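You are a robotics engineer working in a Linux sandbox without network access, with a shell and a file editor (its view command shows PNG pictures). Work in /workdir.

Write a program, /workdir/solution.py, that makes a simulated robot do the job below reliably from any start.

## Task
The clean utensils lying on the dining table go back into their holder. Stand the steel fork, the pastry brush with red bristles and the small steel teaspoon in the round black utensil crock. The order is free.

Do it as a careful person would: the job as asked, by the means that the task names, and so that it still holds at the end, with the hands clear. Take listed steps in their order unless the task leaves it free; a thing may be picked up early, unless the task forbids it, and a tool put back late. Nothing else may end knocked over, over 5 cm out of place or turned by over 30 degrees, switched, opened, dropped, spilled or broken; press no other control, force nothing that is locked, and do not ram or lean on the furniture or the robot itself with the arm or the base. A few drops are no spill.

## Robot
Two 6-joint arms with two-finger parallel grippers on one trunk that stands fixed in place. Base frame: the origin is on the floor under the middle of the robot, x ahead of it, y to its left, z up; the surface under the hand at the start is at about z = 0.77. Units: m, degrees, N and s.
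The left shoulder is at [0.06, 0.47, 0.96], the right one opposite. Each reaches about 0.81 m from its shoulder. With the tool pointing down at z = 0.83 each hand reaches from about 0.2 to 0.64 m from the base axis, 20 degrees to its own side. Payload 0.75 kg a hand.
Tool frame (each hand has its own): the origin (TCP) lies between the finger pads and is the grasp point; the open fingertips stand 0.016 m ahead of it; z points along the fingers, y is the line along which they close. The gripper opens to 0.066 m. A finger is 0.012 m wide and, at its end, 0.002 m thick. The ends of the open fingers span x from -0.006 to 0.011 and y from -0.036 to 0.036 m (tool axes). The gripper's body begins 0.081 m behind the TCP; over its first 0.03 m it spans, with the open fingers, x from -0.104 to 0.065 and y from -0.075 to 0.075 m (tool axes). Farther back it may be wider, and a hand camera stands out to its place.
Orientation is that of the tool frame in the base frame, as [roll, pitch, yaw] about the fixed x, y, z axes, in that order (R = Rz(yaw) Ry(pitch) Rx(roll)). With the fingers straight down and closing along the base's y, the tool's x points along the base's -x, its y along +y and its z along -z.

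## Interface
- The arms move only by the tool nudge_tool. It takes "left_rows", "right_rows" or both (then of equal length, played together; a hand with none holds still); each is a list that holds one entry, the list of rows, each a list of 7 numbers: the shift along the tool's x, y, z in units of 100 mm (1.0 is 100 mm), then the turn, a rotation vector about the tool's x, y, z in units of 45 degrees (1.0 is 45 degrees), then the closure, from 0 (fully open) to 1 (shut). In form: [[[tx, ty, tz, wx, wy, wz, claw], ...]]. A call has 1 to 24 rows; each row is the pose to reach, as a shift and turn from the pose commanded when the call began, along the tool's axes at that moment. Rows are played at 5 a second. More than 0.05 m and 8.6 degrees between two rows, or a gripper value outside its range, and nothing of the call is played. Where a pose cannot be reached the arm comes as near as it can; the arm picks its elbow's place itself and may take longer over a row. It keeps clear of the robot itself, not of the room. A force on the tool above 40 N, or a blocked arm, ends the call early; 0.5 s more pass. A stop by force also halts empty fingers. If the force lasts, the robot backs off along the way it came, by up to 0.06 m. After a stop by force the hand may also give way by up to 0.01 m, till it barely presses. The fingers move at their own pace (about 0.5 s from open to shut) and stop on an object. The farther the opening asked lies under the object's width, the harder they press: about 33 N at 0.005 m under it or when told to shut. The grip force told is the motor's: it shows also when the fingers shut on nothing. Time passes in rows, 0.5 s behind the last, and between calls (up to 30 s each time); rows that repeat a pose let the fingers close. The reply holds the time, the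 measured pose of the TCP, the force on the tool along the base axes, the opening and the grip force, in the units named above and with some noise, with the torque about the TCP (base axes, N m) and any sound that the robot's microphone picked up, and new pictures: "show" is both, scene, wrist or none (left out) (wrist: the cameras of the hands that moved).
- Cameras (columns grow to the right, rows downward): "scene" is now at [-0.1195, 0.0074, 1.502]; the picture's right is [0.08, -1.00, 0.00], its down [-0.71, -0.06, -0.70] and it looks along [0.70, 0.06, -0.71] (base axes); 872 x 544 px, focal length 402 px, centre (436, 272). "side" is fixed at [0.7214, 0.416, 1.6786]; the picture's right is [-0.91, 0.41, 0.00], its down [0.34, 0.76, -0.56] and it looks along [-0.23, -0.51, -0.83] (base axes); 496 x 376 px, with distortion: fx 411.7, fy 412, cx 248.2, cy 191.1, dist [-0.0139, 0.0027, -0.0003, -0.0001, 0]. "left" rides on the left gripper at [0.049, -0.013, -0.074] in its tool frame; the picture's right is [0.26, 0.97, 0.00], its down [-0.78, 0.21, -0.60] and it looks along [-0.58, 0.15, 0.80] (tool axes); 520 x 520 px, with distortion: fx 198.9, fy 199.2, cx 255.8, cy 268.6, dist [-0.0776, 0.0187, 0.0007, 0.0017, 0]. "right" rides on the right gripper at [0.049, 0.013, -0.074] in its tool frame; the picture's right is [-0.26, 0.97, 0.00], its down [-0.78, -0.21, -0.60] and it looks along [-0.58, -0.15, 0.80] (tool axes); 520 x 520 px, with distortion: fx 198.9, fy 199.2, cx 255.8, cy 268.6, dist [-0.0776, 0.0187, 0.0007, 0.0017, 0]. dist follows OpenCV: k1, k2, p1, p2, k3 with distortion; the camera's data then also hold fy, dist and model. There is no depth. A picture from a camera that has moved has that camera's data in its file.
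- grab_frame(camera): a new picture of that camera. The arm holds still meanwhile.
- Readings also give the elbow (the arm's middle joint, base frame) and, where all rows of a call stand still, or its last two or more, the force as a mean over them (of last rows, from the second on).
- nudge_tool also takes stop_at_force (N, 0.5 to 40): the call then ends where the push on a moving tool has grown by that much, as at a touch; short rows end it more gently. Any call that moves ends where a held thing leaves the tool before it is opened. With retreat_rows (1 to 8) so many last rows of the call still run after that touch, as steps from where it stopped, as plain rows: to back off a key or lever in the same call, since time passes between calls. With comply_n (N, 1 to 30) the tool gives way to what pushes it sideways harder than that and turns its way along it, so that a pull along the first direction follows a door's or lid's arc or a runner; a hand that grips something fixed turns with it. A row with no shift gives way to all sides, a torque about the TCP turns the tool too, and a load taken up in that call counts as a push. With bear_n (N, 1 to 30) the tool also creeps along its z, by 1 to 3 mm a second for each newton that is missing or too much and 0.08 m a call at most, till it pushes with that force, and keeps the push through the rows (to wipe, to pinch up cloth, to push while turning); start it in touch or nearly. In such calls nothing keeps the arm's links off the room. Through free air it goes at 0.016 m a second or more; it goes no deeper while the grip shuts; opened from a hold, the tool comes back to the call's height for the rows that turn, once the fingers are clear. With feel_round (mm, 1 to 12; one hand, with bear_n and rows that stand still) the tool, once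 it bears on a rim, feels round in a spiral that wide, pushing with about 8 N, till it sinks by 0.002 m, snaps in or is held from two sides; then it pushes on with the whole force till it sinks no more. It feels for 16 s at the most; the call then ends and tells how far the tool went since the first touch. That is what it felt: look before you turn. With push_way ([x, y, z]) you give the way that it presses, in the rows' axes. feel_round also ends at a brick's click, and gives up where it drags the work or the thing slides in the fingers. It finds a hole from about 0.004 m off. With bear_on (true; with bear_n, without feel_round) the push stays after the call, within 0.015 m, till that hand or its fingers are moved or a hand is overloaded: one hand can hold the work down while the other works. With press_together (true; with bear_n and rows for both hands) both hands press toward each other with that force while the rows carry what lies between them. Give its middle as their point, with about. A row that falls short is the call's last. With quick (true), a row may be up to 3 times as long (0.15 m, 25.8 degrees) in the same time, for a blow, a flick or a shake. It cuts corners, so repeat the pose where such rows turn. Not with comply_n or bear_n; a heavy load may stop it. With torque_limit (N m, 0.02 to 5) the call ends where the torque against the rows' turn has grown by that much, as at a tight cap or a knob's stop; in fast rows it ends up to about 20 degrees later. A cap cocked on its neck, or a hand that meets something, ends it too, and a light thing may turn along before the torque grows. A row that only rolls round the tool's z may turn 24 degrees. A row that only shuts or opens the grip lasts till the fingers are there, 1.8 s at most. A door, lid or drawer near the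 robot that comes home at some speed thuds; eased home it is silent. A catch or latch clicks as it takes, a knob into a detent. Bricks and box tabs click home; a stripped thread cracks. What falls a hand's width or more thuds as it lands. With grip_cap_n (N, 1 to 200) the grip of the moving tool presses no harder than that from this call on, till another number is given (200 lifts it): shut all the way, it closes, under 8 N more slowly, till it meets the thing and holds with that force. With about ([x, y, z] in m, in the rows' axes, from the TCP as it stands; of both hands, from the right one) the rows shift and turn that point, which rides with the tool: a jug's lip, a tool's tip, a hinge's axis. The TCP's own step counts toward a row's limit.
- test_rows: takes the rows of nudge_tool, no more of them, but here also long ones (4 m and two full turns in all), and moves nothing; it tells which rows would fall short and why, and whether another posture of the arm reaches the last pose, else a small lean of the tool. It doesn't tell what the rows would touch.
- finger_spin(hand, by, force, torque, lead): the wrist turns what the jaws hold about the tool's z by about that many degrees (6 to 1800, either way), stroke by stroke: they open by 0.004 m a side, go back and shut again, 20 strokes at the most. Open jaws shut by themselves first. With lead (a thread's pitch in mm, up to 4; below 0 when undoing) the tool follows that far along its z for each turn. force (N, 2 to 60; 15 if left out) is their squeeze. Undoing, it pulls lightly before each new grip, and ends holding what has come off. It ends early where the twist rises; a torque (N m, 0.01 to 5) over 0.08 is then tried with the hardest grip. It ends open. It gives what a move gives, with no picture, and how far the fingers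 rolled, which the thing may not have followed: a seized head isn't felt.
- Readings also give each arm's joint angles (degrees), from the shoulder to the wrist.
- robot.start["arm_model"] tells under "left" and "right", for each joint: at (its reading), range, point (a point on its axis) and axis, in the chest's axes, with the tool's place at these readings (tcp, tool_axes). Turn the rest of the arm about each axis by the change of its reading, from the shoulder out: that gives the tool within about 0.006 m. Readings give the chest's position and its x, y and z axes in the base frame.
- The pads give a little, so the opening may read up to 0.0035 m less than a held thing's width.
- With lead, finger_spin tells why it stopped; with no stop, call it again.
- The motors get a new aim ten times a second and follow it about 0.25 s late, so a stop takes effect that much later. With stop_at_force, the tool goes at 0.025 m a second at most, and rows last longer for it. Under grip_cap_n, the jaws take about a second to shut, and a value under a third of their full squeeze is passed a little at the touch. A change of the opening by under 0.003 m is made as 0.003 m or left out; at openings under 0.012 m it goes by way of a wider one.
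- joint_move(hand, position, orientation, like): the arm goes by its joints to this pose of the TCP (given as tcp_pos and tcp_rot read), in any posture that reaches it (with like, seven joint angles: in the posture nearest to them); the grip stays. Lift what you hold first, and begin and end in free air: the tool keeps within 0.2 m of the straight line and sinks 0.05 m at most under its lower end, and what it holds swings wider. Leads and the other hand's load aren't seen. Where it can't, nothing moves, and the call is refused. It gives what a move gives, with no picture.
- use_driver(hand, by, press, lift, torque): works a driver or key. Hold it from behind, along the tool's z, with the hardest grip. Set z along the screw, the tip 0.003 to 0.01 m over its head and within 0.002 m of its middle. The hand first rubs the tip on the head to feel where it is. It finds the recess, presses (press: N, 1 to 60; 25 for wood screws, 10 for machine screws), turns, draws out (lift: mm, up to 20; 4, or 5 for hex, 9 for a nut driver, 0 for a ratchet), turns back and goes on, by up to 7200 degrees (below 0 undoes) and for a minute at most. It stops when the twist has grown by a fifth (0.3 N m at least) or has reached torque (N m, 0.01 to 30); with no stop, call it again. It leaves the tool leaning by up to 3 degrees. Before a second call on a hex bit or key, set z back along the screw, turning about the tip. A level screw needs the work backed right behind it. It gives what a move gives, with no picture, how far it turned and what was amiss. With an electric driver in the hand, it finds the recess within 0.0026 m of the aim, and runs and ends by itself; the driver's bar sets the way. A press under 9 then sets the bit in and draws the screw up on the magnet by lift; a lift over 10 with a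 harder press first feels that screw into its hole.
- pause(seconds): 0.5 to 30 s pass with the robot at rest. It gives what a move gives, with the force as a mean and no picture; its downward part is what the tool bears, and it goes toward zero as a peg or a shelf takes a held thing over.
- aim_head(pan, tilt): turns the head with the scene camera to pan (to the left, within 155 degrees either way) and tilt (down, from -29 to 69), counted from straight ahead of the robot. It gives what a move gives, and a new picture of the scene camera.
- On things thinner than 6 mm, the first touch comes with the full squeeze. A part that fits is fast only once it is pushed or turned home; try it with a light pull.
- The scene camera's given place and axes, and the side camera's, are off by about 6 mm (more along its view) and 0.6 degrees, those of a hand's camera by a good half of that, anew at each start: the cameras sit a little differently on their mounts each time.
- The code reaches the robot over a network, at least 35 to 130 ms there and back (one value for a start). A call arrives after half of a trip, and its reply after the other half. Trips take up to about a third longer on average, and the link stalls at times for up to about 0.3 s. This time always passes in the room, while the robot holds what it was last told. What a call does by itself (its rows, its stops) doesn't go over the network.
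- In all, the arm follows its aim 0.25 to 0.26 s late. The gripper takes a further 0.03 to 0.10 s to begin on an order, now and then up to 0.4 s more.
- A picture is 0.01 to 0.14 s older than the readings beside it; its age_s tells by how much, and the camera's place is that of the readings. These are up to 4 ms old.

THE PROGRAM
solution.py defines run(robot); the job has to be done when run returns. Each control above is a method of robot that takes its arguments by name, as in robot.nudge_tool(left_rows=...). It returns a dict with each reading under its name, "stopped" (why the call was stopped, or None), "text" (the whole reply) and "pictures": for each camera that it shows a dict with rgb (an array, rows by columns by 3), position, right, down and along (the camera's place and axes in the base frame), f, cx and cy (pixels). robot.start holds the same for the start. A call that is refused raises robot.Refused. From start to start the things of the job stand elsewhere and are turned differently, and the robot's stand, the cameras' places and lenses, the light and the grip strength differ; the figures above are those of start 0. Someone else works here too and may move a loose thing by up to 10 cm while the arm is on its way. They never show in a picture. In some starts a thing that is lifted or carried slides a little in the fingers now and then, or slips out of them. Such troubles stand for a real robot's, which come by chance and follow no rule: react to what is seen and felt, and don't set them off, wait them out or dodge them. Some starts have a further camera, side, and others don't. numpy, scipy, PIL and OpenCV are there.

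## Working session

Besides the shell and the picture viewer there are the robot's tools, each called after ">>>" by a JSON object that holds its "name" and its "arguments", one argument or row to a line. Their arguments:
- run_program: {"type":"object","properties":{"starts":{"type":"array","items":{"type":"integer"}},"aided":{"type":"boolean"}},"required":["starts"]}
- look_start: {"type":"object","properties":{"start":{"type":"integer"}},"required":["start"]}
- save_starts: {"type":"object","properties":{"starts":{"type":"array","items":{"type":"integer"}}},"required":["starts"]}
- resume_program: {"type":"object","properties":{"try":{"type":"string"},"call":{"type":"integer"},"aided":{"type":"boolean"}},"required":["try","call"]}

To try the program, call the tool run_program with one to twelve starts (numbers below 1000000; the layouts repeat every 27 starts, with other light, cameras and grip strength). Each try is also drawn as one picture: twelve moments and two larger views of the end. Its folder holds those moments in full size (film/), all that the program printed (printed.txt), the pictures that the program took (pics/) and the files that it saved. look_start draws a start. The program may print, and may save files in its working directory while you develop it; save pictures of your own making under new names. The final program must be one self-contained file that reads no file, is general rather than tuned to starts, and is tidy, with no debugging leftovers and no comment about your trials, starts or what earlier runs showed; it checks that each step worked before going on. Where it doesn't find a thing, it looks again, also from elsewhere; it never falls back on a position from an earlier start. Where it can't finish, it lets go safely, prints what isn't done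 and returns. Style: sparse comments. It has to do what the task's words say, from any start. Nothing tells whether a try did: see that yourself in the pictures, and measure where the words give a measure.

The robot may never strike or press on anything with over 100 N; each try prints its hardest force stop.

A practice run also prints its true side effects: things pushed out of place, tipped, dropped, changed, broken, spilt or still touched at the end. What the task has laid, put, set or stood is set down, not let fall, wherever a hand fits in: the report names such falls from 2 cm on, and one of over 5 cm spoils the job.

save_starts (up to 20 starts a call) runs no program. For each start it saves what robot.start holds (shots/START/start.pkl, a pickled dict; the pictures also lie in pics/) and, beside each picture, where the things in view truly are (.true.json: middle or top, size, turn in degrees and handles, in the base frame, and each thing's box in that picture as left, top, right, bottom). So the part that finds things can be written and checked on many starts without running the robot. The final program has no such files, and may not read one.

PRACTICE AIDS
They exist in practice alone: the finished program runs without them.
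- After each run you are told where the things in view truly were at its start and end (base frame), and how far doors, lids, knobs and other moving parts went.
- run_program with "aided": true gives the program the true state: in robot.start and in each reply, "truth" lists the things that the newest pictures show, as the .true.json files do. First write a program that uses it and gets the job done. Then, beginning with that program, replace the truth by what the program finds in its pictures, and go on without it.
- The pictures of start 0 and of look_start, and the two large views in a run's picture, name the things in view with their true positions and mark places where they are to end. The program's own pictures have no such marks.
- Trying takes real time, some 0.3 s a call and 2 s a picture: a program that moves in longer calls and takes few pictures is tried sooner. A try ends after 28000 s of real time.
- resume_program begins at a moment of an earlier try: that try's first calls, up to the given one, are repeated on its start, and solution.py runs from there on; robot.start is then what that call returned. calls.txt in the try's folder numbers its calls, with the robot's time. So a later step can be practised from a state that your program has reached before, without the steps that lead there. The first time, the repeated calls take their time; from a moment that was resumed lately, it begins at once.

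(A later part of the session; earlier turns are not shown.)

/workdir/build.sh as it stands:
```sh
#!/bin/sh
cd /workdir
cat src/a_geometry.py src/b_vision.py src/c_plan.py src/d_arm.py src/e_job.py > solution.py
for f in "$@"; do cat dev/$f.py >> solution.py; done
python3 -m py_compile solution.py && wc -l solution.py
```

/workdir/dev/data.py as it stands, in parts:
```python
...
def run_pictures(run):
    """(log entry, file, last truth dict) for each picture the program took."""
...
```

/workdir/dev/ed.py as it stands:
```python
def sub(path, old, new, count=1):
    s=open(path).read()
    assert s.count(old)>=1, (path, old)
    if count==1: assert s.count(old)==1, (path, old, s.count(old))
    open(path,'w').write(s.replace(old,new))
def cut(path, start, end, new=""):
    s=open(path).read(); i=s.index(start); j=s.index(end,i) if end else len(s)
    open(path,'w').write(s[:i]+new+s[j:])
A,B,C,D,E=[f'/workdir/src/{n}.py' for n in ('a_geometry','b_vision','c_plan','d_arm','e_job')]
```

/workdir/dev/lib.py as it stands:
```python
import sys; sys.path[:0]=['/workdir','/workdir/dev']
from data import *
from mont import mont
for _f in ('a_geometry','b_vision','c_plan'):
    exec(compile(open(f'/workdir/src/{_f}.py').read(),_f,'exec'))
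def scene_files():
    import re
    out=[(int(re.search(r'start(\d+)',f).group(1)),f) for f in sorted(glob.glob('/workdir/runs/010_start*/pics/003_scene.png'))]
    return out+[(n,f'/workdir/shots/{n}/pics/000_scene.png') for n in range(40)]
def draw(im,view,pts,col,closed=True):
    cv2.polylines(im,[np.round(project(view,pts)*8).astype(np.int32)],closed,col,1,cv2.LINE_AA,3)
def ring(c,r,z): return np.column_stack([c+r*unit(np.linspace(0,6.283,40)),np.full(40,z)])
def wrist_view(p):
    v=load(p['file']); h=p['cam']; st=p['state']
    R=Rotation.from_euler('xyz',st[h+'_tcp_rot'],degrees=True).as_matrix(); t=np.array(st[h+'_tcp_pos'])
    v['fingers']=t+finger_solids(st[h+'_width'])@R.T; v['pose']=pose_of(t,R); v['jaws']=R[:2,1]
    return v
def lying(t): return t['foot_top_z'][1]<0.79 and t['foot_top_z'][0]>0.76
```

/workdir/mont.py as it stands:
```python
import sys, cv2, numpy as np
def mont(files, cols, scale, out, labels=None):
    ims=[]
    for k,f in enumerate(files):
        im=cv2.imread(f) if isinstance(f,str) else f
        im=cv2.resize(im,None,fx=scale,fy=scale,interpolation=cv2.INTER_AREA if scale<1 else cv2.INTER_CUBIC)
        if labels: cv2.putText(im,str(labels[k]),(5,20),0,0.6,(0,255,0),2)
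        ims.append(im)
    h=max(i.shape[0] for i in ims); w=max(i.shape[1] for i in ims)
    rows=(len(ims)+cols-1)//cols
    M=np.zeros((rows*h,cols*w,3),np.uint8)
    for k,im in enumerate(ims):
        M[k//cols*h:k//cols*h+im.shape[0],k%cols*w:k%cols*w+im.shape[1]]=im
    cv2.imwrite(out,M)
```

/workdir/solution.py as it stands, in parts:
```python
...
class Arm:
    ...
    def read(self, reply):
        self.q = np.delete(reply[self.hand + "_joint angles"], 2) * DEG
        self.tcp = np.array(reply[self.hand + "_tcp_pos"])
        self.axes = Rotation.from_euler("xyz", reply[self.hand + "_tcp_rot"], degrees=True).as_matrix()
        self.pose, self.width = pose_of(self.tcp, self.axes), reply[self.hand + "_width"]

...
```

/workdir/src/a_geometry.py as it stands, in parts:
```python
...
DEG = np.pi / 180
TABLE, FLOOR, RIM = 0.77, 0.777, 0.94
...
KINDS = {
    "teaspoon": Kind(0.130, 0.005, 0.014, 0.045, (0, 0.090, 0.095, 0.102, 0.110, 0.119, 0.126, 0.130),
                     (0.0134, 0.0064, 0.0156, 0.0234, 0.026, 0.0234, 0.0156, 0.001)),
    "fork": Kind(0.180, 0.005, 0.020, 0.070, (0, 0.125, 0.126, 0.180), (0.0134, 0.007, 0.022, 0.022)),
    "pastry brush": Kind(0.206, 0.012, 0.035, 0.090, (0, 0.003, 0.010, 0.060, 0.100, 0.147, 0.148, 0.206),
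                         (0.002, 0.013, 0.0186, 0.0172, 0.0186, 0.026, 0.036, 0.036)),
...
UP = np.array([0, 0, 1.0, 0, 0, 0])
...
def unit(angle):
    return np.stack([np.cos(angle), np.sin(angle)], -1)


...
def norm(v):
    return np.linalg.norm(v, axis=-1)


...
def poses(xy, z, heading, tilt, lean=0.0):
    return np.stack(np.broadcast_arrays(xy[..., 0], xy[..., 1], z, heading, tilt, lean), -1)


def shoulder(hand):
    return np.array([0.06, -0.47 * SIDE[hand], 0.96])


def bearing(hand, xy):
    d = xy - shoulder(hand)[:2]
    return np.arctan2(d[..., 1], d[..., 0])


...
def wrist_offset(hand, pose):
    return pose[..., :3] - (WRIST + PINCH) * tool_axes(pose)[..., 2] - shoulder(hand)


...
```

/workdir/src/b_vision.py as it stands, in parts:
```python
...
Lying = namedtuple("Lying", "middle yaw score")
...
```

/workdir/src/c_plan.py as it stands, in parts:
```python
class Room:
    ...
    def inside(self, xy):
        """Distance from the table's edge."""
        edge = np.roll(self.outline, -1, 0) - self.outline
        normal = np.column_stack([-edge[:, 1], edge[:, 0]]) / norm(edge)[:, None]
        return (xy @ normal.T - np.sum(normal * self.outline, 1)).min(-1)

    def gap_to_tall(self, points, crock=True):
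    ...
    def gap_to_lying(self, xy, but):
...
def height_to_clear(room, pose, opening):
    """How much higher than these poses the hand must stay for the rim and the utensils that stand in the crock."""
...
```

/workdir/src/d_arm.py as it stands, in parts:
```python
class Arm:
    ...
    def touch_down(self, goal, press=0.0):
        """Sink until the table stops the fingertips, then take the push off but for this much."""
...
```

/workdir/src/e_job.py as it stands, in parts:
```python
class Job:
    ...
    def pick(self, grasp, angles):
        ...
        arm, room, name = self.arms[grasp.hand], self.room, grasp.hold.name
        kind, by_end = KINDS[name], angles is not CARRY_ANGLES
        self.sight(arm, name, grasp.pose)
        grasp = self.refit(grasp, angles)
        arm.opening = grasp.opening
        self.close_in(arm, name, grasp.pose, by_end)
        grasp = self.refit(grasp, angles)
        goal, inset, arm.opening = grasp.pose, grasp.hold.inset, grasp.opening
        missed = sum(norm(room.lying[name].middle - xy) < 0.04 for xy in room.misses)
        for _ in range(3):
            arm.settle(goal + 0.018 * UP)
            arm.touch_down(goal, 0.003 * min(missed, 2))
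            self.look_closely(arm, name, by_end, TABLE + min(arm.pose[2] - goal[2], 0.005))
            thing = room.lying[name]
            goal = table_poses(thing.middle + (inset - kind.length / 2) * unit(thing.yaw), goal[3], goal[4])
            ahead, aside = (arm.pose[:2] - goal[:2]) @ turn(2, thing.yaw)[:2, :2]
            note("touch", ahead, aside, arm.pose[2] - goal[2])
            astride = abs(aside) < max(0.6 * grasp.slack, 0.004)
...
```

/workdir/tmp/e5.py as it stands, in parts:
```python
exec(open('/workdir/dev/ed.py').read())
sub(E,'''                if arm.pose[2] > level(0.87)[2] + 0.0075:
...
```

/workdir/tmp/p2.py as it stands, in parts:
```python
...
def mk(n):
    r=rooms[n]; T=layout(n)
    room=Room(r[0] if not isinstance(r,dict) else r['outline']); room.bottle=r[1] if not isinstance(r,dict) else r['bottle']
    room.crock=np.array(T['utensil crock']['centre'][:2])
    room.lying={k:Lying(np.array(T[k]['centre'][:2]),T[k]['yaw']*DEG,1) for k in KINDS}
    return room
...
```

```bash
cd /workdir; python3 - <<'EOF'
import ast,difflib
def funcs(p):
    t=ast.parse(open(p).read()); out={}
    for n in t.body:
        if isinstance(n,ast.FunctionDef): out.setdefault(n.name,ast.unparse(n))
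        if isinstance(n,ast.ClassDef):
            for m in n.body:
                if isinstance(m,ast.FunctionDef): out[n.name+'.'+m.name]=ast.unparse(m)
    return out
a=funcs('runs/032_start324/solution.py'); b=funcs('runs/040_start70012/solution.py')
for k in b:
    if k.startswith(('Arm.','Job.pick','Job.stand','Job.travel','route','detours','table_poses','pinch')) and a.get(k)!=b[k]:
        print('==',k); print('\n'.join(l for l in difflib.unified_diff((a.get(k) or '').split('\n'),b[k].split('\n'),lineterm='',n=0) if l[0] in '+-' and l[:3] not in ('+++','---')))
EOF
for r in 038_start565 038_start570 040_start70005 038_start568 036_start553; do echo $r; cat runs/$r/printed.txt; done
```

```text
== table_poses
-    return poses(xy + ahead[..., None] * unit(heading), TABLE + 0.002 * np.cos(tilt) + 0.006 * np.abs(np.sin(tilt)), heading, tilt)
+    height = 0.002 * np.cos(tilt) + 0.006 * np.abs(np.sin(tilt))
+    return poses(xy + ahead[..., None] * unit(heading), TABLE + height, heading, tilt)
== pinch_poses
-
+def pinch_poses(xy, yaw, angle):
+    """Poses that pinch a lying utensil at xy so that it is held at this angle to the fingers."""
+    return table_poses(xy, yaw + np.pi * (angle < 0), np.sign(angle) * np.pi / 2 - angle)
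== detours
-
+def detours(room, hand, start, goal, loaded):
+    """Joint paths from start to goal at several heights: direct, drawn in, or by way of the table's middle."""
+    drawn_in = -unit(bearing(hand, np.array([start[:2], goal[:2]])))
+    shifts = [0 * drawn_in, 0.08 * drawn_in, 0.16 * drawn_in]
+    if loaded:
+        shifts += [[share * ([0.58, room.middle] - start[:2]), [0, 0]] for share in (0.35, 0.7)]
+    for height, shift in itertools.product((0.0, 0.82, 0.85, 0.9, 0.96, 1.02, 1.08, 1.14, 1.2), shifts):
+        vias = np.array([start, goal])
+        vias[:, 2] = np.maximum(vias[:, 2], height)
+        vias[:, :2] += shift
+        for a, b in (vias, (vias[0], goal), (start, vias[1])):
+            first, last = (glide(hand, [start, a]), glide(hand, [b, goal]))
+            for middle in (glide(hand, [a, b]), swing(first[-1], last[0])):
+                yield np.vstack([first, middle, last])
== route
-    ends = room.clearance(hand, inverse(hand, np.array([start, goal])), opening, hold).min()
-    drawn_in = -unit(bearing(hand, np.array([start[:2], goal[:2]])))
-    shifts = [0 * drawn_in, 0.08 * drawn_in, 0.16 * drawn_in]
-    if hold:
-        shifts += [[share * ([0.58, room.outline[:, 1].mean()] - start[:2]), [0, 0]] for share in (0.35, 0.7)]
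-    for height, shift in itertools.product((0.0, 0.82, 0.85, 0.9, 0.96, 1.02, 1.08, 1.14, 1.2), shifts):
-        vias = np.array([start, goal])
-        vias[:, 2] = np.maximum(vias[:, 2], height)
-        vias[:, :2] += shift
-        for a, b in (vias, (vias[0], goal), (start, vias[1])):
-            first, last = (glide(hand, [start, a]), glide(hand, [b, goal]))
-            for middle in (glide(hand, [a, b]), swing(first[-1], last[0])):
-                path = np.vstack([first, middle, last])
-                if smooth(path):
-                    points = placed(hand, path, local)
-                    low = points[..., 2].min(-1) - TABLE
-                    steps = norm(np.diff(points[:, [0, -1]], axis=0)).mean(1)
-                    cost = steps.sum() + 0.3 * squeeze(low.min(), min(0.035, low[0], low[-1]), 0.0)
-                    cost += 0.1 * squeeze(path[:, 4].min(), 25 * DEG, 14 * DEG)
-                    cost += 0.006 * np.minimum(squeeze(path[:, 2], 56 * DEG, 46 * DEG), 2).sum()
-                    if hold:
-                        cost += steps @ room.drop_risk(points[1:, [-8, -4]]).mean(1) / 0.15
-                    if low.min() > min(0.015, low[0], low[-1]) - 0.003:
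-                        options.append((cost, path))
+    for path in filter(smooth, detours(room, hand, start, goal, hold is not None)):
+        points = placed(hand, path, local)
+        low = points[..., 2].min(-1) - TABLE
+        steps = norm(np.diff(points[:, [0, -1]], axis=0)).mean(1)
+        cost = steps.sum() + 0.3 * squeeze(low.min(), min(0.035, low[0], low[-1]), 0.0)
+        cost += 0.1 * squeeze(path[:, 4].min(), 25 * DEG, 14 * DEG)
+        cost += 0.006 * np.minimum(squeeze(path[:, 2], 56 * DEG, 46 * DEG), 2).sum()
+        if hold:
+            cost += steps @ room.drop_risk(points[1:, [-8, -4]]).mean(1) / 0.15
+        if low.min() > min(0.015, low[0], low[-1]) - 0.003:
+            options.append((cost, path))
+    ends = min(0.045, room.clearance(hand, inverse(hand, np.array([start, goal])), opening, hold).min())
-            cost += 0.5 * squeeze(gap, 0.055, 0.03).mean() + 0.3 * squeeze(gap.min(), min(0.045, ends), min(0.045, ends) - 0.01)
+            cost += 0.5 * squeeze(gap, 0.055, 0.03).mean() + 0.3 * squeeze(gap.min(), ends, ends - 0.01)
== Arm.play
-    rows = np.column_stack([(tcp - tcp0) @ R0 / 0.1, Rotation.from_matrix(R0.T @ R).as_rotvec() / (45 * DEG), closure])
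+    turns = Rotation.from_matrix(R0.T @ R).as_rotvec(degrees=True)
+    rows = np.column_stack([(tcp - tcp0) @ R0 / 0.1, turns / 45, closure])
== Arm.settle
-    goal = pose_of(*forward(self.hand, inverse(self.hand, goal))[:2])
+    goal = within_reach(self.hand, goal)
== Arm.touch_down
-def touch_down(self, goal):
-    """Sink until the table stops the fingertips, then take the push off."""
+def touch_down(self, goal, press=0.0):
+    """Sink until the table stops the fingertips, then take the push off but for this much."""
-    self.sweep([inverse(self.hand, self.pose + 0.002 * UP)], 0.3)
+    self.sweep([inverse(self.hand, self.pose + (0.002 - press) * UP)], 0.3)
== Arm.hop
-    self.read(self.robot.joint_move(hand=self.hand, position=tcp.tolist(), orientation=angles.tolist(), like=np.insert(aim / DEG, 2, 0).tolist()))
-    self.aim = aim
+    reply = self.robot.joint_move(hand=self.hand, position=tcp.tolist(), orientation=angles.tolist(), like=np.insert(aim / DEG, 2, 0).tolist())
+    self.read(reply)
+    self.aim = self.q if reply['stopped'] else aim
== Job.pick
-    arm.move([grasp.pose + 0.07 * UP, grasp.pose + 0.03 * UP], 0.4)
-    self.look_closely(arm, name, by_end)
+    self.close_in(arm, name, grasp.pose, by_end)
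+    missed = sum((norm(room.lying[name].middle - xy) < 0.04 for xy in room.misses))
-        arm.touch_down(goal)
+        arm.touch_down(goal, 0.003 * min(missed, 2))
-        if abs(aside) < max(0.6 * grasp.slack, 0.004) and -max(0.004, 0.3 * inset) < ahead < max(0.007, 0.3 * inset):
+        astride = abs(aside) < max(0.6 * grasp.slack, 0.004)
+        if astride and -max(0.004, 0.3 * inset) < ahead < max(0.007, 0.3 * inset):
== Job.stand
-        arm.settle(level(0.87))
-        if arm.pose[2] > level(0.87)[2] + 0.0075:
-            raise Trouble('it catches on the crock')
-        arm.move([level(1)], 0.15, False)
-        arm.check_load()
+        for tries_left in (2, 1, 0):
+            arm.settle(level(0.87))
+            if arm.pose[2] > level(0.87)[2] + 0.0075:
+                room.blocked.append(way.foot)
+                raise Trouble('it catches on the crock')
+            arm.move([level(1)], 0.15, False)
+            arm.check_load()
+            if arm.pose[2] < level(1)[2] + 0.015 or not tries_left:
+                break
+            room.blocked.append(way.foot)
+            arm.move([level(0.78)], 0.3, False)
+            way = self.way_in(arm, way.pose)
+            arm.move([level(0.78), level(0.87)], 0.3)
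-        room.standing[name] = way
+        if not arm.load or arm.width < 0.003:
+            room.standing[name] = way
038_start565
teaspoon: stopped in row 8 (left hand): the held thing left the tool
fork: stopped in row 7 (right hand): the held thing left the tool
The teaspoon, the fork and the pastry brush are in the crock.
038_start570
fork: stopped in row 7 (right hand): the held thing left the tool
The teaspoon, the fork and the pastry brush are in the crock.
040_start70005
The teaspoon, the fork and the pastry brush are in the crock.
038_start568
fork: stopped in row 8 (right hand): the held thing left the tool
fork: stopped in row 9 (right hand): the held thing left the tool
The teaspoon, the fork and the pastry brush are in the crock.
036_start553
teaspoon: it is no longer there
fork: the fingers missed it
fork: stopped in row 8 (right hand): the held thing left the tool
The teaspoon, the fork and the pastry brush are in the crock.
```

```bash
cd /workdir; cat dev/held.py; echo ------; cat tmp/h1.py; echo ------; cat tmp/h2.py; cat dev/data.py
```

```text
"""planned vs true slant / foot at release"""
import sys,pickle
exec(open('/workdir/dev/lib.py').read())
for r in sys.argv[1:]:
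    L=pickle.load(open(r+'/log.pkl','rb')); rel=None; crock=None; st=None; est=None; sc=None
    for e in L:
        T=e['reply'].get('truth') or []; T=T['things'] if isinstance(T,dict) else T; T={t['name']:t for t in T}
        if 'utensil crock' in T: crock=np.array(T['utensil crock']['centre'][:2])
        d=e.get('data',{})
        if 'survey' in d: sc=d['survey'][0]
        if 'plan' in d or 'survey' in d: est=(np.array([*sc,RIM]),0)
        if 'rim' in d and d['rim'][0] is not None: est=(d['rim'][0],est[1]+1)
        if 'release' in d: rel,hold=d['release']
        if 'right_tcp_pos' in e['reply']: st=e['reply']
        if e['where'].endswith('debug_look>look') and rel is not None and e['name']=='grab_frame':
            h=e['kw']['camera']; n=hold['name']
            if n not in T: print(r[-8:],n,'not in truth'); rel=None; continue
            t=T[n]; p=pose_of(np.array(st[h+'_tcp_pos']),Rotation.from_euler('xyz',st[h+'_tcp_rot'],degrees=True).as_matrix())
            K=KINDS[n]; a_=hold['angle']; D=tool_axes(p)@[-np.sin(a_),0,np.cos(a_)]; s=p[4]+a_
            mid=p[:2]+D[:2]*(K.length/2-hold['inset'])
            u=rel['head']-rel['foot']; u/=norm(u); v=np.array([-u[1],u[0]])
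            c=est[0][:2] if est[1]>0.3 else sc
            a=mid-c; b=np.array(t['centre'][:2])-crock
            print(r[-8:],n[:2],'b%4.0f slant %4.0f true(sign by b) %4.0f'%(hold['angle']/DEG,s/DEG,np.sign(hold['angle'])*(90-t['tilt'])),'mid plan %.3f true %.3f lat err %.3f'%(a@u,b@u,(b-a)@v),'foot z plan %.3f true %.3f'%(p[2]+D[2]*(K.length-hold['inset']),t['foot_top_z'][0]),'rims %d z%.3f'%(est[1],est[0][2]),'wrist-true',np.round((est[0][:2]-crock)*1000),'scene-true',np.round((sc-crock)*1000))
            rel=None
------
exec(open('/workdir/dev/lib.py').read())
import os
out=[]
for r in sorted(sum((glob.glob(a) for a in sys.argv[2:]),[])):
    if not os.path.exists(r+'/log.pkl'): continue
    P=run_pictures(r); L=pickle.load(open(r+'/log.pkl','rb')); crock=None
    for p in P:
        if 'utensil crock' in p['truth']: crock=np.array(p['truth']['utensil crock']['centre'][:2])
        if 'debug_look' not in p['where']: continue
        rel,hold=[e['data']['release'] for e in L[:p['n']] if 'release' in e.get('data',{})][-1]
        n=hold['name']
        if n[:2]!=sys.argv[1] or n not in p['truth']: continue
        t=p['truth'][n]; v=wrist_view(p); pose=v['pose']; K=KINDS[n]
        w=rel['upper']-rel['foot'] if 'upper' in rel else rel['head']-rel['foot']; w/=norm(w); B_=np.array([w,[-w[1],w[0]]])
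        y,ti=np.radians([t['yaw'],t['tilt']]); d=unit(y)*abs(np.cos(ti))   # towards head (foot), level part
        lean=-B_@d; foot=B_@(np.array(t['centre'][:2])+d*K.length/2-crock); up=B_@(np.array(t['centre'][:2])-d*K.length/2-crock)
        sl=abs(pose[4]+hold['angle'])
        print(r[5:],p['cam'][0],'b%4.0f t%4.0f'%(hold['angle']/DEG,pose[4]/DEG),'slant %2.0f true %3.0f %3.0f'%(sl/DEG,*np.arcsin(lean)/DEG),'| off %2.0f true %3.0f %3.0f'%(rel['foot']@w*1e3,*foot*1e3),'| upper %2.0f true %3.0f %3.0f'%(rel['foot']@w*1e3+K.length*np.sin(sl)*1e3,*up*1e3), os.path.basename(p['file']))
        out.append(dict(p=p,hold=hold,rel=rel,lean=lean,foot=foot,slant=sl,run=r,up=up,w=w))
pickle.dump(out,open('tmp/held_%s.pkl'%sys.argv[1],'wb'))
------
exec(open('/workdir/dev/lib.py').read())
H=pickle.load(open('tmp/held_%s.pkl'%sys.argv[1],'rb')); ims=[]
for h in H:
    if h['run'][-3:] not in sys.argv[2:]: continue
    P=run_pictures(h['run']); p=[q for q in P if q['n']<h['p']['n'] and 'rim' in q.get('data',{})][-2]
    v=wrist_view(p); im=cv2.imread(p['file']); K=KINDS[h['hold']['name']]; o=outline_of(K)
    R=tool_axes(v['pose'])
    for db,col in ((0,(0,255,0)),):
        b=h['hold']['angle']+db*DEG; s=o[:,0]+K.length/2-h['hold']['inset']
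        pts=v['pose'][:3]+(s[:,None]*[-np.sin(b),0,np.cos(b)]+o[:,1:]*[0,1,0])@R.T
        draw(im,v,pts,col)
    t=cv2.resize(im[170:430,130:390],None,fx=1.5,fy=1.5,interpolation=cv2.INTER_CUBIC); cv2.putText(t,'%s %.0f'%(h['run'][-3:],(np.arcsin(h['lean'][0])-h['slant'])/DEG),(5,20),0,0.6,(0,255,255),2); ims.append(t)
while len(ims)%4: ims.append(ims[0]*0)
cv2.imwrite('tmp/m.png',np.vstack([np.hstack(ims[i:i+4]) for i in range(0,len(ims),4)]))
import json, glob, pickle, cv2, numpy as np
def load(f):
    c = json.load(open(f[:-4] + ".json"))
    c = {k: (np.array(v) if isinstance(v, list) else v) for k, v in c.items()}
    c["rgb"] = cv2.imread(f)[..., ::-1].copy()
    return c
def layout(n):
    T = {}
    for f in glob.glob(f'/workdir/shots/{n % 27}/pics/*.true.json'):
        for t in json.load(open(f))['things']: T[t['name']] = t
    return T
def run_pictures(run):
    """(log entry, file, last truth dict) for each picture the program took."""
    import os
    L = pickle.load(open(run + '/log.pkl', 'rb'))
    files = sorted(f for f in glob.glob(run + '/pics/*.png') if not os.path.basename(f).startswith('000'))
    shots = [e for e in L if e['name'] in ('grab_frame', 'aim_head')]
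    out = []
    if len(files) > len(shots): files = files[-len(shots):]
    for e, f in zip(shots, files):
        cam = e['kw'].get('camera', 'scene')
        assert f.endswith(cam + '.png'), (f, cam)
        T = e['reply'].get('truth') or []
        T = T['things'] if isinstance(T, dict) else T
        prev = [x for x in L[:e['n']] if 'left_tcp_pos' in x['reply']]
        out.append(dict(e, file=f, cam=cam, truth={t['name']: t for t in T}, state=prev[-1]['reply'] if prev else None))
    return out
```

```bash
cd /workdir; python3 tmp/h1.py te 'runs/029_*' 'runs/03*' 'runs/04*' > tmp/h1.txt; wc -l tmp/h1.txt; python3 tmp/h2.py te 005 565 012 570 553 264 568 560 001 002 007 283 255 340 003 004
```

```text
100 tmp/h1.txt
```

View /workdir/tmp/m.png

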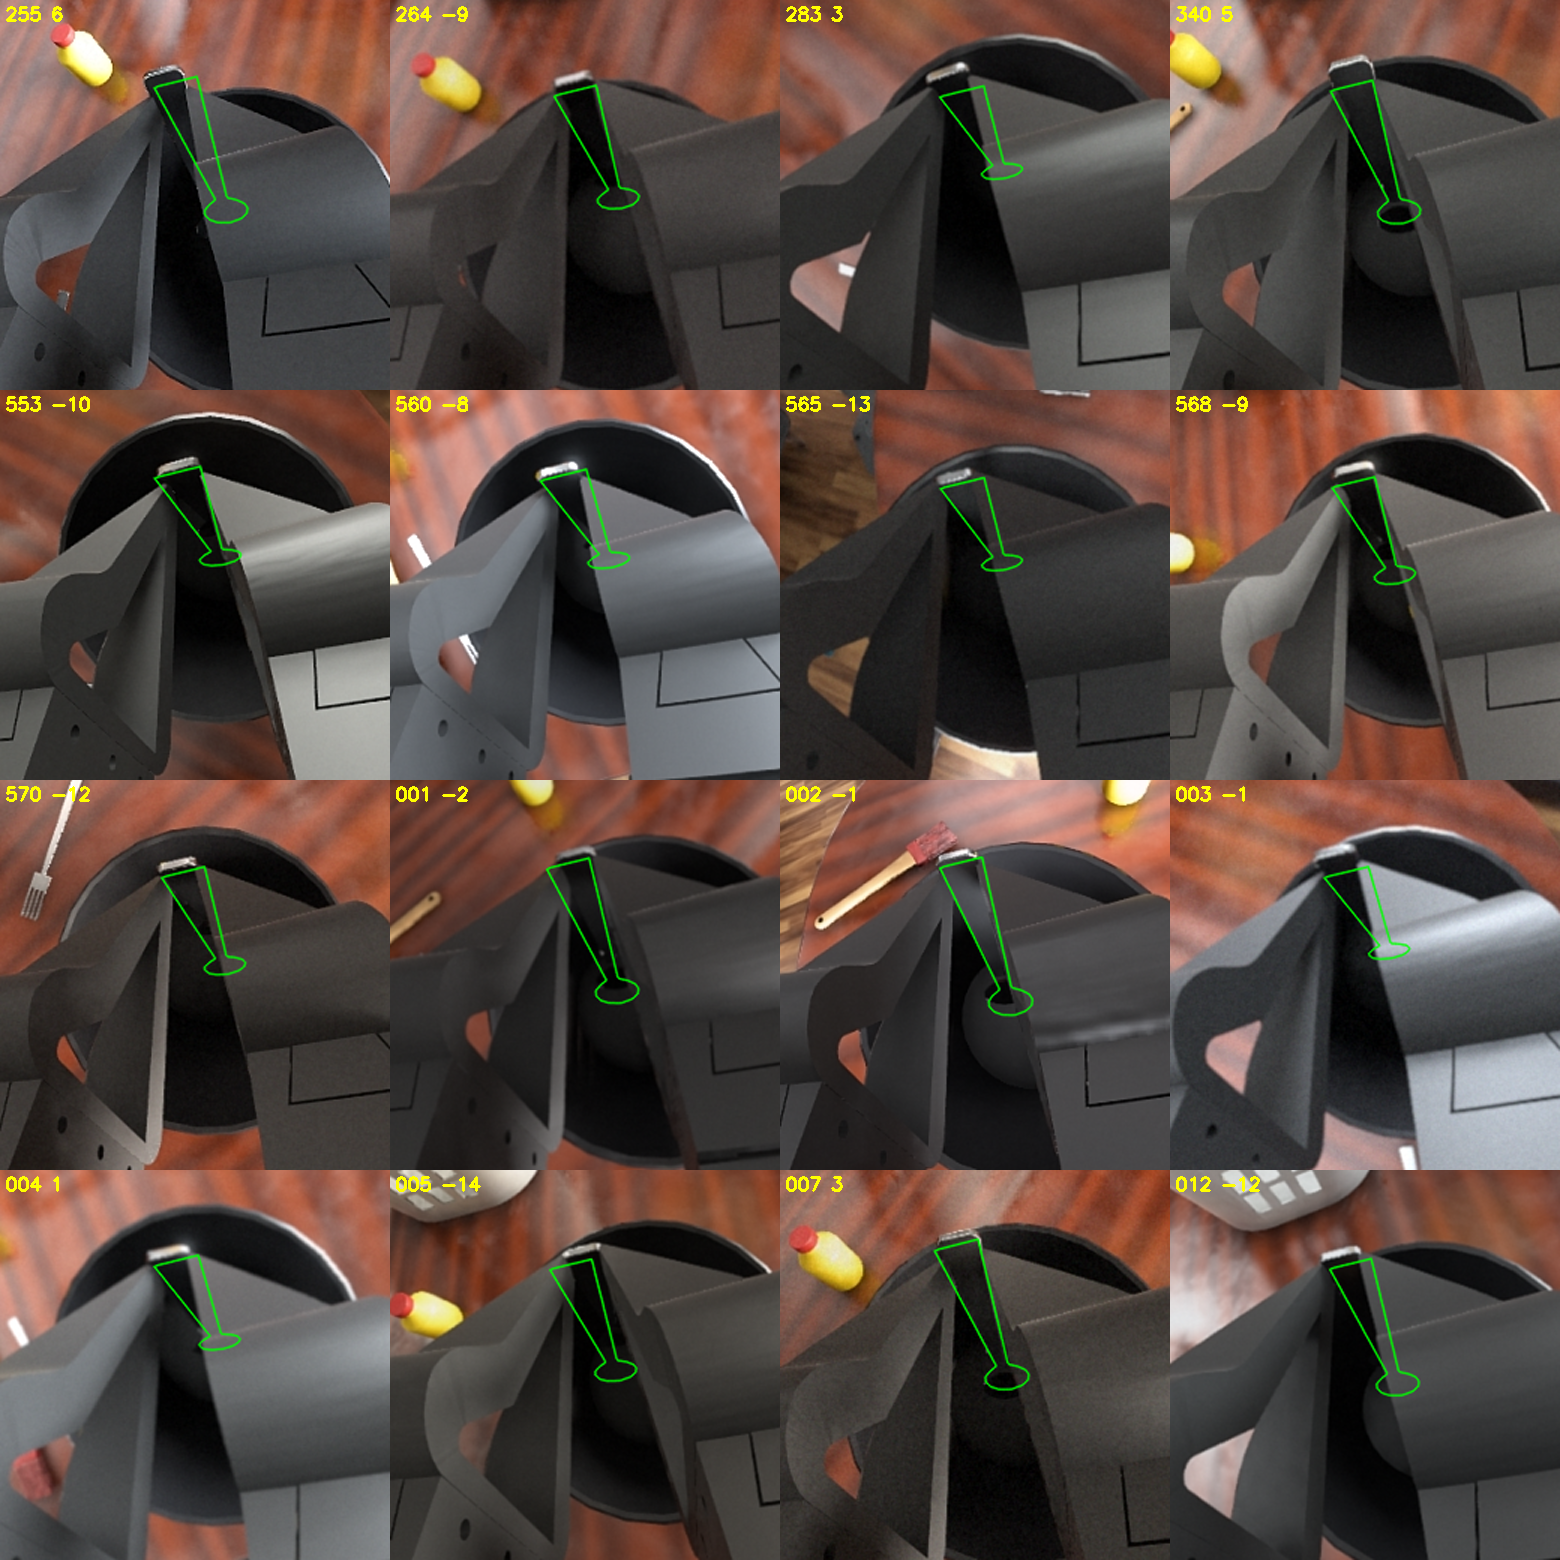

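```bash
cd /workdir; cat > tmp/g1.py <<'EOF'
exec(open('/workdir/tmp/p2.py').read().split("if __name__")[0])
room=mk(12); out=bearing('right',room.crock); drop=0.116
print('d',norm(room.crock-shoulder('right')[:2]))
for b in (60,65,70,75,80):
    for sl in (13,15,17,19,21):
        s=''
        for off in (0.003,0.006,0.009,0.012):
            heading=out+np.pi; wall=unit(out); held=(off+drop*np.sin(sl*DEG))*wall
            pose=poses((room.crock+held)[None],FLOOR+drop*np.cos(sl*DEG),heading,(sl-b)*DEG)
            f=height_to_clear(room,pose,0.0134+0.012); pose[:,2]+=f
            s+='  off%2.0f r%2.0f f%2.0f reach%.3f'%(off*1e3,norm(held)*1e3,f[0]*1e3,norm(wrist_offset('right',pose))[0])
        print(b,sl,s)
EOF
python3 tmp/g1.py
```

```text
d 0.6908002605674088
60 13   off 3 r29 f19 reach0.571  off 6 r32 f19 reach0.574  off 9 r35 f31 reach0.579  off12 r38 f31 reach0.582
60 15   off 3 r33 f28 reach0.583  off 6 r36 f28 reach0.586  off 9 r39 f28 reach0.589  off12 r42 f37 reach0.593
60 17   off 3 r37 f25 reach0.592  off 6 r40 f25 reach0.595  off 9 r43 f34 reach0.600  off12 r46 f34 reach0.603
60 19   off 3 r41 f31 reach0.603  off 6 r44 f31 reach0.606  off 9 r47 f31 reach0.609  off12 r50 f39 reach0.614
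60 21   off 3 r45 f28 reach0.612  off 6 r48 f28 reach0.615  off 9 r51 f36 reach0.620  off12 r54 f36 reach0.623
65 13   off 3 r29 f27 reach0.558  off 6 r32 f27 reach0.561  off 9 r35 f41 reach0.567  off12 r38 f41 reach0.570
65 15   off 3 r33 f25 reach0.567  off 6 r36 f38 reach0.573  off 9 r39 f38 reach0.576  off12 r42 f38 reach0.578
65 17   off 3 r37 f35 reach0.579  off 6 r40 f35 reach0.582  off 9 r43 f45 reach0.586  off12 r46 f45 reach0.589
65 19   off 3 r41 f33 reach0.588  off 6 r44 f42 reach0.592  off 9 r47 f42 reach0.595  off12 r50 f42 reach0.598
65 21   off 3 r45 f39 reach0.598  off 6 r48 f39 reach0.601  off 9 r51 f47 reach0.606  off12 r54 f47 reach0.609
70 13   off 3 r29 f34 reach0.546  off 6 r32 f34 reach0.549  off 9 r35 f34 reach0.552  off12 r38 f52 reach0.558
70 15   off 3 r33 f32 reach0.555  off 6 r36 f49 reach0.561  off 9 r39 f49 reach0.564  off12 r42 f49 reach0.566
70 17   off 3 r37 f46 reach0.566  off 6 r40 f46 reach0.569  off 9 r43 f56 reach0.574  off12 r46 f56 reach0.577
70 19   off 3 r41 f43 reach0.575  off 6 r44 f52 reach0.580  off 9 r47 f52 reach0.582  off12 r50 f52 reach0.585
70 21   off 3 r45 f50 reach0.585  off 6 r48 f50 reach0.588  off 9 r51 f59 reach0.593  off12 r54 f59 reach0.596
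75 13   off 3 r29 f41 reach0.536  off 6 r32 f41 reach0.539  off 9 r35 f41 reach0.542  off12 r38 f62 reach0.548
75 15   off 3 r33 f39 reach0.544  off 6 r36 f59 reach0.550  off 9 r39 f59 reach0.553  off12 r42 f59 reach0.556
75 17   off 3 r37 f56 reach0.555  off 6 r40 f56 reach0.558  off 9 r43 f67 reach0.563  off12 r46 f67 reach0.566
75 19   off 3 r41 f53 reach0.563  off 6 r44 f63 reach0.568  off 9 r47 f63 reach0.571  off12 r50 f74 reach0.576
75 21   off 3 r45 f60 reach0.573  off 6 r48 f60 reach0.576  off 9 r51 f71 reach0.581  off12 r54 f71 reach0.584
80 13   off 3 r29 f49 reach0.527  off 6 r32 f49 reach0.530  off 9 r35 f72 reach0.536  off12 r38 f72 reach0.539
80 15   off 3 r33 f47 reach0.534  off 6 r36 f69 reach0.540  off 9 r39 f69 reach0.543  off12 r42 f81 reach0.548
80 17   off 3 r37 f66 reach0.545  off 6 r40 f66 reach0.548  off 9 r43 f77 reach0.553  off12 r46 f77 reach0.556
80 19   off 3 r41 f63 reach0.552  off 6 r44 f74 reach0.557  off 9 r47 f74 reach0.560  off12 r50 f85 reach0.565
80 21   off 3 r45 f71 reach0.562  off 6 r48 f71 reach0.565  off 9 r51 f82 reach0.570  off12 r54 f82 reach0.573
```

```bash
cd /workdir; grep -n "^# \(touch\|plan\)\|pick>grip\|survey aim" runs/040_start70007/trace.txt | cut -c1-150 | head -26; python3 - <<'EOF'
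exec(open('/workdir/dev/lib.py').read())
P=run_pictures('runs/040_start70007'); ims=[]
for p in P:
    if 'touch' in p.get('data',{}) and len(ims)<5: ims.append(cv2.resize(cv2.imread(p['file'])[170:370,150:350],None,fx=2,fy=2,interpolation=cv2.INTER_CUBIC)); print(p['n'])
for r in ('039_start575','038_start567'):
  k=0
  for p in run_pictures('runs/'+r):
    if 'touch' in p.get('data',{}):
        k+=1
        if k in (2,3,4): ims.append(cv2.resize(cv2.imread(p['file'])[170:370,150:350],None,fx=2,fy=2,interpolation=cv2.INTER_CUBIC)); print(r,p['n'])
while len(ims)%4: ims.append(ims[0]*0)
cv2.imwrite('tmp/m.png',np.vstack([np.hstack(ims[i:i+4]) for i in range(0,len(ims),4)]))
EOF
```

```text
3:3 survey aim_head {'pan': 0, 'tilt': 47} te [0.579, 0.138, 0.772] y151 z[0.77, 0.775] 5.9s
5:# plan 5.8364 l c0.2 [0.6001 0.1178 0.7743 h-31 t25] te in45.0 b-115 op33 sl12 right None
24:# touch -0.0066 0.0027 0.0046
25:13 advance>relay>pick>grip l t23 rows 3 [0.5958 0.1297 0.7798] h-27 t25.0 l0.3 F7 w0.0000 g26   2.5s
32:18 survey aim_head {'pan': 0, 'tilt': 47} te [0.571, 0.127, 0.772] y150 z[0.77, 0.775] 5.6s
34:# plan 6.2853 l c1.0 [0.5634 0.1248 0.7735 h-31 t15] te in76.5 b-105 op30 sl12 right None
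53:# touch 0.0017 0.0028 0.0035
54:28 advance>relay>pick>grip l t51 rows 3 [0.5590 0.1305 0.7783] h-26 t15.2 l0.1 F10 w0.0000 g26   3.7s
61:33 survey aim_head {'pan': 0, 'tilt': 47} te [0.566, 0.115, 0.772] y151 z[0.77, 0.775] 3.3s
63:# plan 6.4406 l c0.6 [0.6001 0.0874 0.7747 h-32 t30] te in29.2 b-120 op34 sl12 right None
82:# touch -0.0046 0.0064 0.0044
83:43 advance>relay>pick>grip l t81 rows 3 [0.5708 0.1122 0.7804] h-26 t30.7 l0.1 F11 w0.0000 g25   4.2s
90:48 survey aim_head {'pan': 0, 'tilt': 47} te [0.569, 0.118, 0.772] y150 z[0.77, 0.775] 4.8s
92:# plan 6.6442 l c1.0 [0.5900 0.0977 0.7747 h157 t-30] te in45.0 b120 op37 sl12 right None
113:# touch 0.0015 0.0029 -0.0006
114:60 advance>relay>pick>grip l t116 rows 3 [0.5852 0.1144 0.7731] h165 t-30.5 l0.3 F10 w0.0106 g33   3.7s
132:73 survey aim_head {'pan': 0, 'tilt': 47} te [0.427, 0.09, 0.772] y41 z[0.77, 0.775] 4.9s
134:# plan 2.8709 r c2.9 [0.3913 0.0536 0.7739 h39 t20] te in14.0 b70 op35 sl12 None None
153:# touch 0.0034 0.0005 0.0051
154:83 advance>stand>pick>grip r t173 rows 3 [0.3850 0.0658 0.7789] h37 t20.2 l0.3 F7 w0.0108 g33   3.8s
184:100 survey aim_head {'pan': 0, 'tilt': 47} te [0.781, -0.27, 0.836] y-158 z[0.774, 0.898]; fo [0.546, -0.197, 0.772] y99 z[0.77, 0.775] 4.6s
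186:# plan 1.6164 r c1.6 [0.5560 -0.2705 0.7735 h98 t15] fo in20.0 b75 op35 sl12 None None
206:# touch 0.0022 0.0002 0.0024
207:111 advance>stand>pick>grip r t236 rows 3 [0.5570 -0.2644 0.7758] h98 t15.1 l-0.2 F7 w0.0108 g33   3.1s
241:130 survey aim_head {'pan': 0, 'tilt': 47} te [0.781, -0.27, 0.836] y-158 z[0.774, 0.898]; pa [0.491, -0.037, 0.776] y177 z[0.77, 0.781]; fo [0.77
243:# plan 4.0071 r c0.3 [0.5153 -0.0448 0.7743 h177 t-25] pa in90.0 b115 op41 sl11 right None
12
27
42
59
82
039_start575 40
039_start575 59
039_start575 79
038_start567 38
038_start567 55
038_start567 73
```

View /workdir/tmp/m.png

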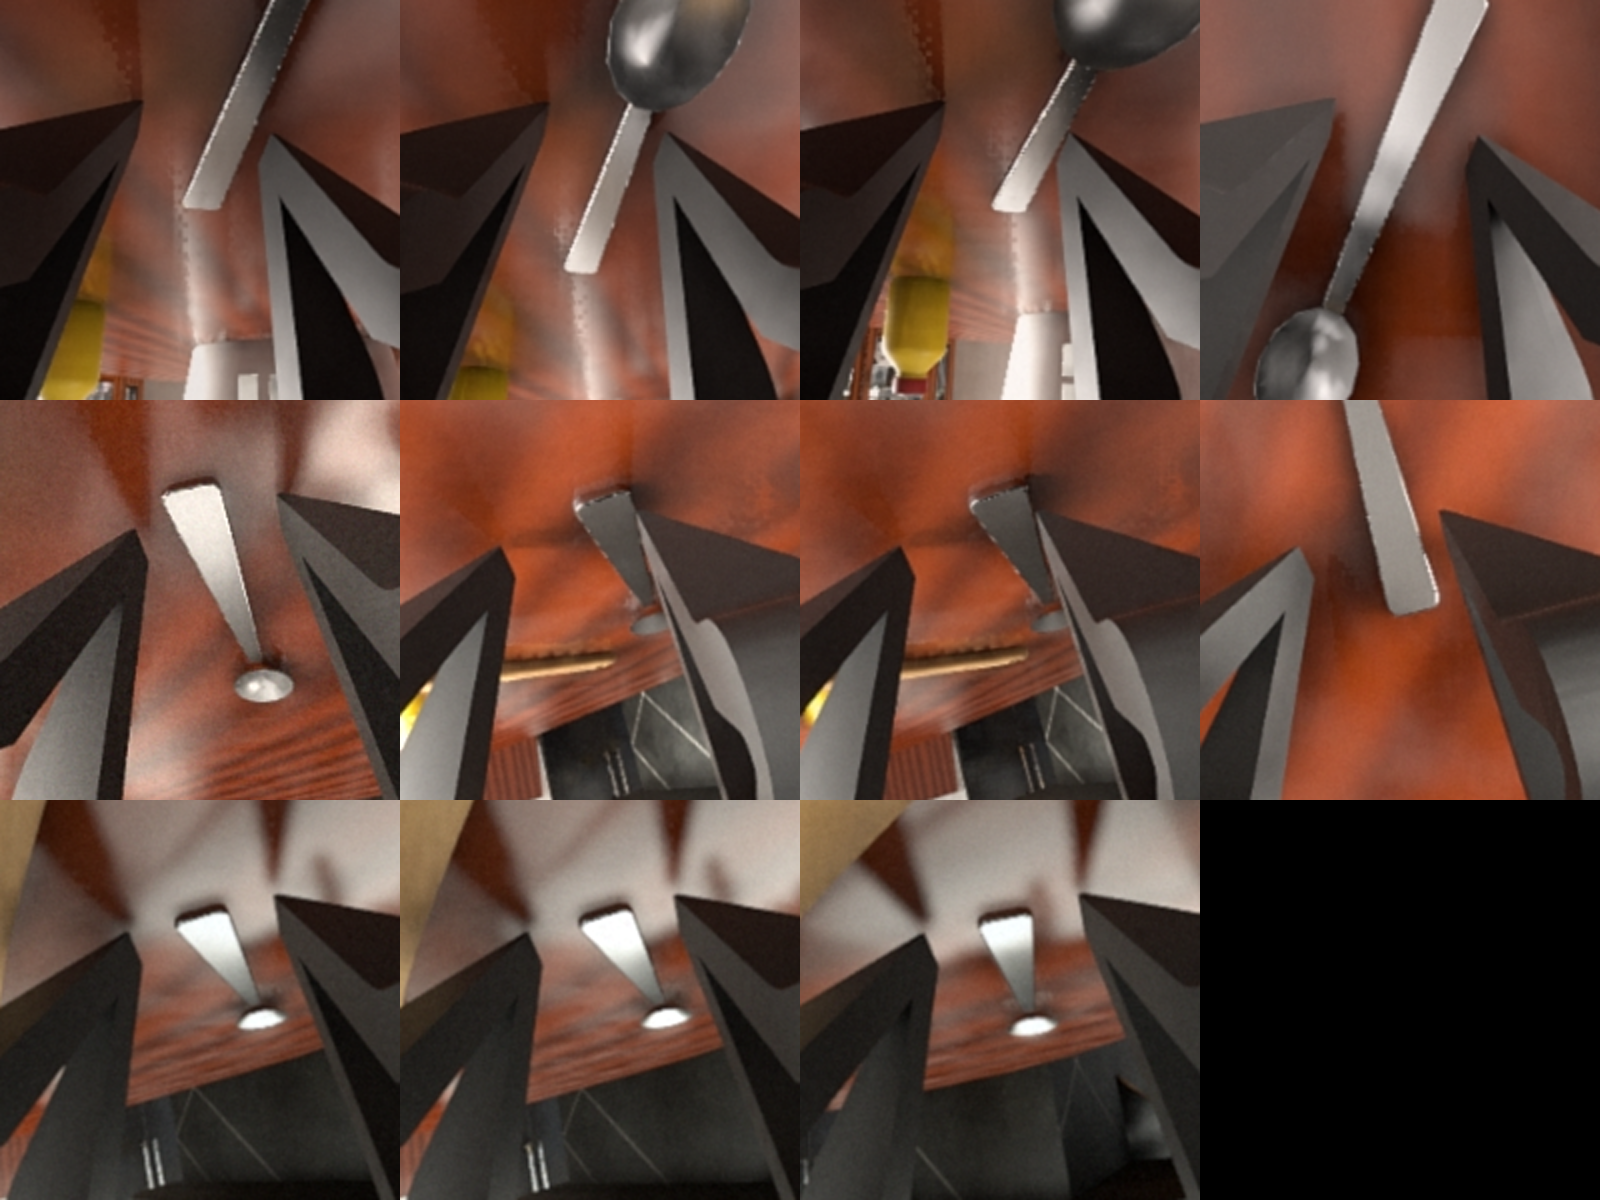

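```bash
cd /workdir; cat > tmp/e6.py <<'EOF'
exec(open('/workdir/dev/ed.py').read())
sub(D,'''    def touch_down(self, goal, press=0.0):
        """Sink until the table stops the fingertips, then take the push off but for this much."""''','''    def touch_down(self, goal):
        """Sink until the table stops the fingertips, then take the push off."""''')
sub(D,"self.pose + (0.002 - press) * UP","self.pose + 0.002 * UP")
sub(E,'''        missed = sum(norm(room.lying[name].middle - xy) < 0.04 for xy in room.misses)
''','')
sub(E,"arm.touch_down(goal, 0.003 * min(missed, 2))","arm.touch_down(goal)")
EOF
python3 tmp/e6.py; ./build.sh harness; cat tmp/mc.py; tail -30 tmp/mc.txt; nproc
```

```text
1365 solution.py
"""where do slipped utensils land, and is there a plan then?"""
import sys; sys.path.insert(0,'/workdir/tmp')
exec(open('/workdir/tmp/p2.py').read().split("if __name__")[0])
rng=np.random.default_rng(int(sys.argv[1])); out=[]
for n in map(int,sys.argv[2:]):
    room=mk(n)
    for name in KINDS:
        for _ in range(3):
            p=plan(room,name); g=p.grasp
            if not p.taker: break
            c,pose=staging(room,g,p.taker,p.angles); yaw=pose[3]+np.pi*(g.hold.angle<0)
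            room.lying[name]=Lying(pose[:2]+(KINDS[name].length/2-g.hold.inset)*unit(yaw),yaw,1)
        r=release(room,g.hand,g.hold); path=route(room,g.hand,g.pose+0.04*UP,r.top,0.012,g.hold)
        pts=placed(g.hand,path,load_points(g.hold)); keep=room.lying[name]
        w=np.append(0,norm(np.diff(pts[:,[0,-1]],axis=0)).mean(1)); L=KINDS[name].length
        s='%d %s len%.2f risk%.2f '%(n,name[:2],w.sum(),(w@room.drop_risk(pts[:,[0,4]]).mean(1))/w.sum())
        for k in rng.choice(len(w),4,p=w/w.sum()):
            h=pts[k,4,2]-TABLE
            for _ in range(50):
                xy=pts[k,[0,4],:2].mean(0)+rng.normal(0,0.01+0.2*min(h,0.2),2); yaw=rng.uniform(-np.pi,np.pi)
                body=xy+np.linspace(-L/2,L/2,9)[:,None]*unit(yaw)
                if norm(body-room.crock).min()>0.075 and (room.bottle is None or norm(body-room.bottle).min()>0.03): break
            if room.inside(xy)<0: s+=' OFF'; continue
            room.lying[name]=Lying(xy,yaw,1); q=plan(room,name)
            s+=' %.0f'%q.cost if q else ' NONE(%.2f %.2f y%.0f)'%(*xy,yaw/DEG)
        print(s,flush=True)
        room.standing[name]=r.wall; del room.lying[name]
17 te len0.42 risk0.00  3 10 6 24
17 fo len0.53 risk0.00  1 5 5 1
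17 pa len0.68 risk0.02  4 3 1 1
18 te len0.44 risk0.03  2 5 8 4
18 fo len0.52 risk0.05  3 1 1 2
18 pa len0.47 risk0.09  1 2 6 1
19 te len0.66 risk0.01  NONE(0.49 -0.29 y-73) 4 4 5
19 fo len0.54 risk0.05  3 4 0 1
19 pa len0.68 risk0.02  4 1 4 4
20 te len0.69 risk0.04  12 NONE(0.50 -0.18 y-66) 2 4
20 fo len0.53 risk0.07  4 2 5 2
20 pa len0.79 risk0.30  8 4 4 1
21 te len0.65 risk0.00  7 15 7 NONE(0.65 -0.19 y-105)
21 fo len0.56 risk0.00  NONE(0.63 -0.30 y-73) 3 2 1
21 pa len0.63 risk0.00  NONE(0.65 -0.18 y-95) 1 1 3
22 te len0.56 risk0.10  5 4 2 4
22 fo len0.56 risk0.08  1 NONE(0.60 -0.11 y-13) 6 3
22 pa len0.63 risk0.21  3 3 5 1
23 te len0.63 risk0.00  13 12 5 7
23 fo len0.65 risk0.00  1 9 3 5
23 pa len0.52 risk0.00  NONE(0.66 -0.27 y91) 3 1 7
24 te len0.55 risk0.00  5 NONE(0.68 -0.10 y13) 7 5
24 fo len0.52 risk0.00  4 3 1 1
24 pa len0.70 risk0.03  5 3 1 16
25 te len0.75 risk0.03  5 7 3 3
25 fo len0.70 risk0.04  1 2 3 1
25 pa len0.71 risk0.19  7 0 2 4
26 te len0.54 risk0.01  5 4 5 NONE(0.55 -0.11 y30)
26 fo len0.55 risk0.09  NONE(0.48 -0.17 y43) 1 30 2
26 pa len0.56 risk0.01  3 5 7 2
2
```

```bash
cd /workdir; cat > tmp/mc2.py <<'EOF'
import sys
src=open('/workdir/tmp/p2.py').read()
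exec(src.split("if __name__")[0])
_mk=mk
def mk(seed):
    rng=np.random.default_rng(seed)
    while True:
        room=_mk(seed%27)
        room.crock=room.crock+rng.normal(0,0.025,2)
        ok=room.inside(room.crock)>0.09 and (room.bottle is None or norm(room.crock-room.bottle)>0.12)
        for k,th in list(room.lying.items()):
            room.lying[k]=Lying(th.middle+rng.normal(0,0.035,2),rng.uniform(-np.pi,np.pi),1)
        for k,th in room.lying.items():
            body=th.middle+np.linspace(-.5,.5,9)[:,None]*KINDS[k].length*unit(th.yaw)
            ok=ok and room.inside(body).min()>0.015 and room.gap_to_lying(body,k).min()>0.025 and room.gap_to_tall(np.insert(body,2,TABLE,-1)).min()>0.02
        if ok:
            print('   ',np.round(room.crock,3),{k[:2]:(*np.round(t.middle,3).tolist(),round(t.yaw/DEG)) for k,t in room.lying.items()},None if room.bottle is None else np.round(room.bottle,3))
            return room
exec("if __name__"+src.split("if __name__")[1])
EOF
export OMP_NUM_THREADS=1 OPENBLAS_NUM_THREADS=1; (timeout 560 python3 tmp/mc2.py $(seq 1000 1053) > tmp/mc2a.txt 2>&1 &) ; timeout 560 python3 tmp/mc2.py $(seq 1054 1107) > tmp/mc2b.txt 2>&1; sleep 5; cat tmp/mc2a.txt tmp/mc2b.txt | grep -c "^=="; cat tmp/mc2a.txt tmp/mc2b.txt | grep -B4 "NO PLAN\|TROUBLE\|Error" | cut -c1-200
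```

```text
108
    [ 0.746 -0.271] {'te': (0.636, 0.245, 35), 'fo': (0.468, -0.036, 26), 'pa': (0.694, 0.045, 70)} [0.777 0.001]
== 1086 r 0.714
  te [0.5s l c6.5/0.3 t-25 b-65 sk0 in45 r0.565 ->(0.46 0.05 30)] [0.1s r c2.9/2.9 t20 b70 sk0 in14 r0.547] rel c2.8 wall-16 th-57 lam13 off9 fall34 reach0.582 q[ -34   31 -138] 0.1s
  fo [0.5s r c1.5/1.5 t15 b75 sk0 in20 r0.482] rel c1.5 wall140 th-84 lam-9 off17 fall25 reach0.545 q[-98  58 -66] 0.2s
  pa NO PLAN
```

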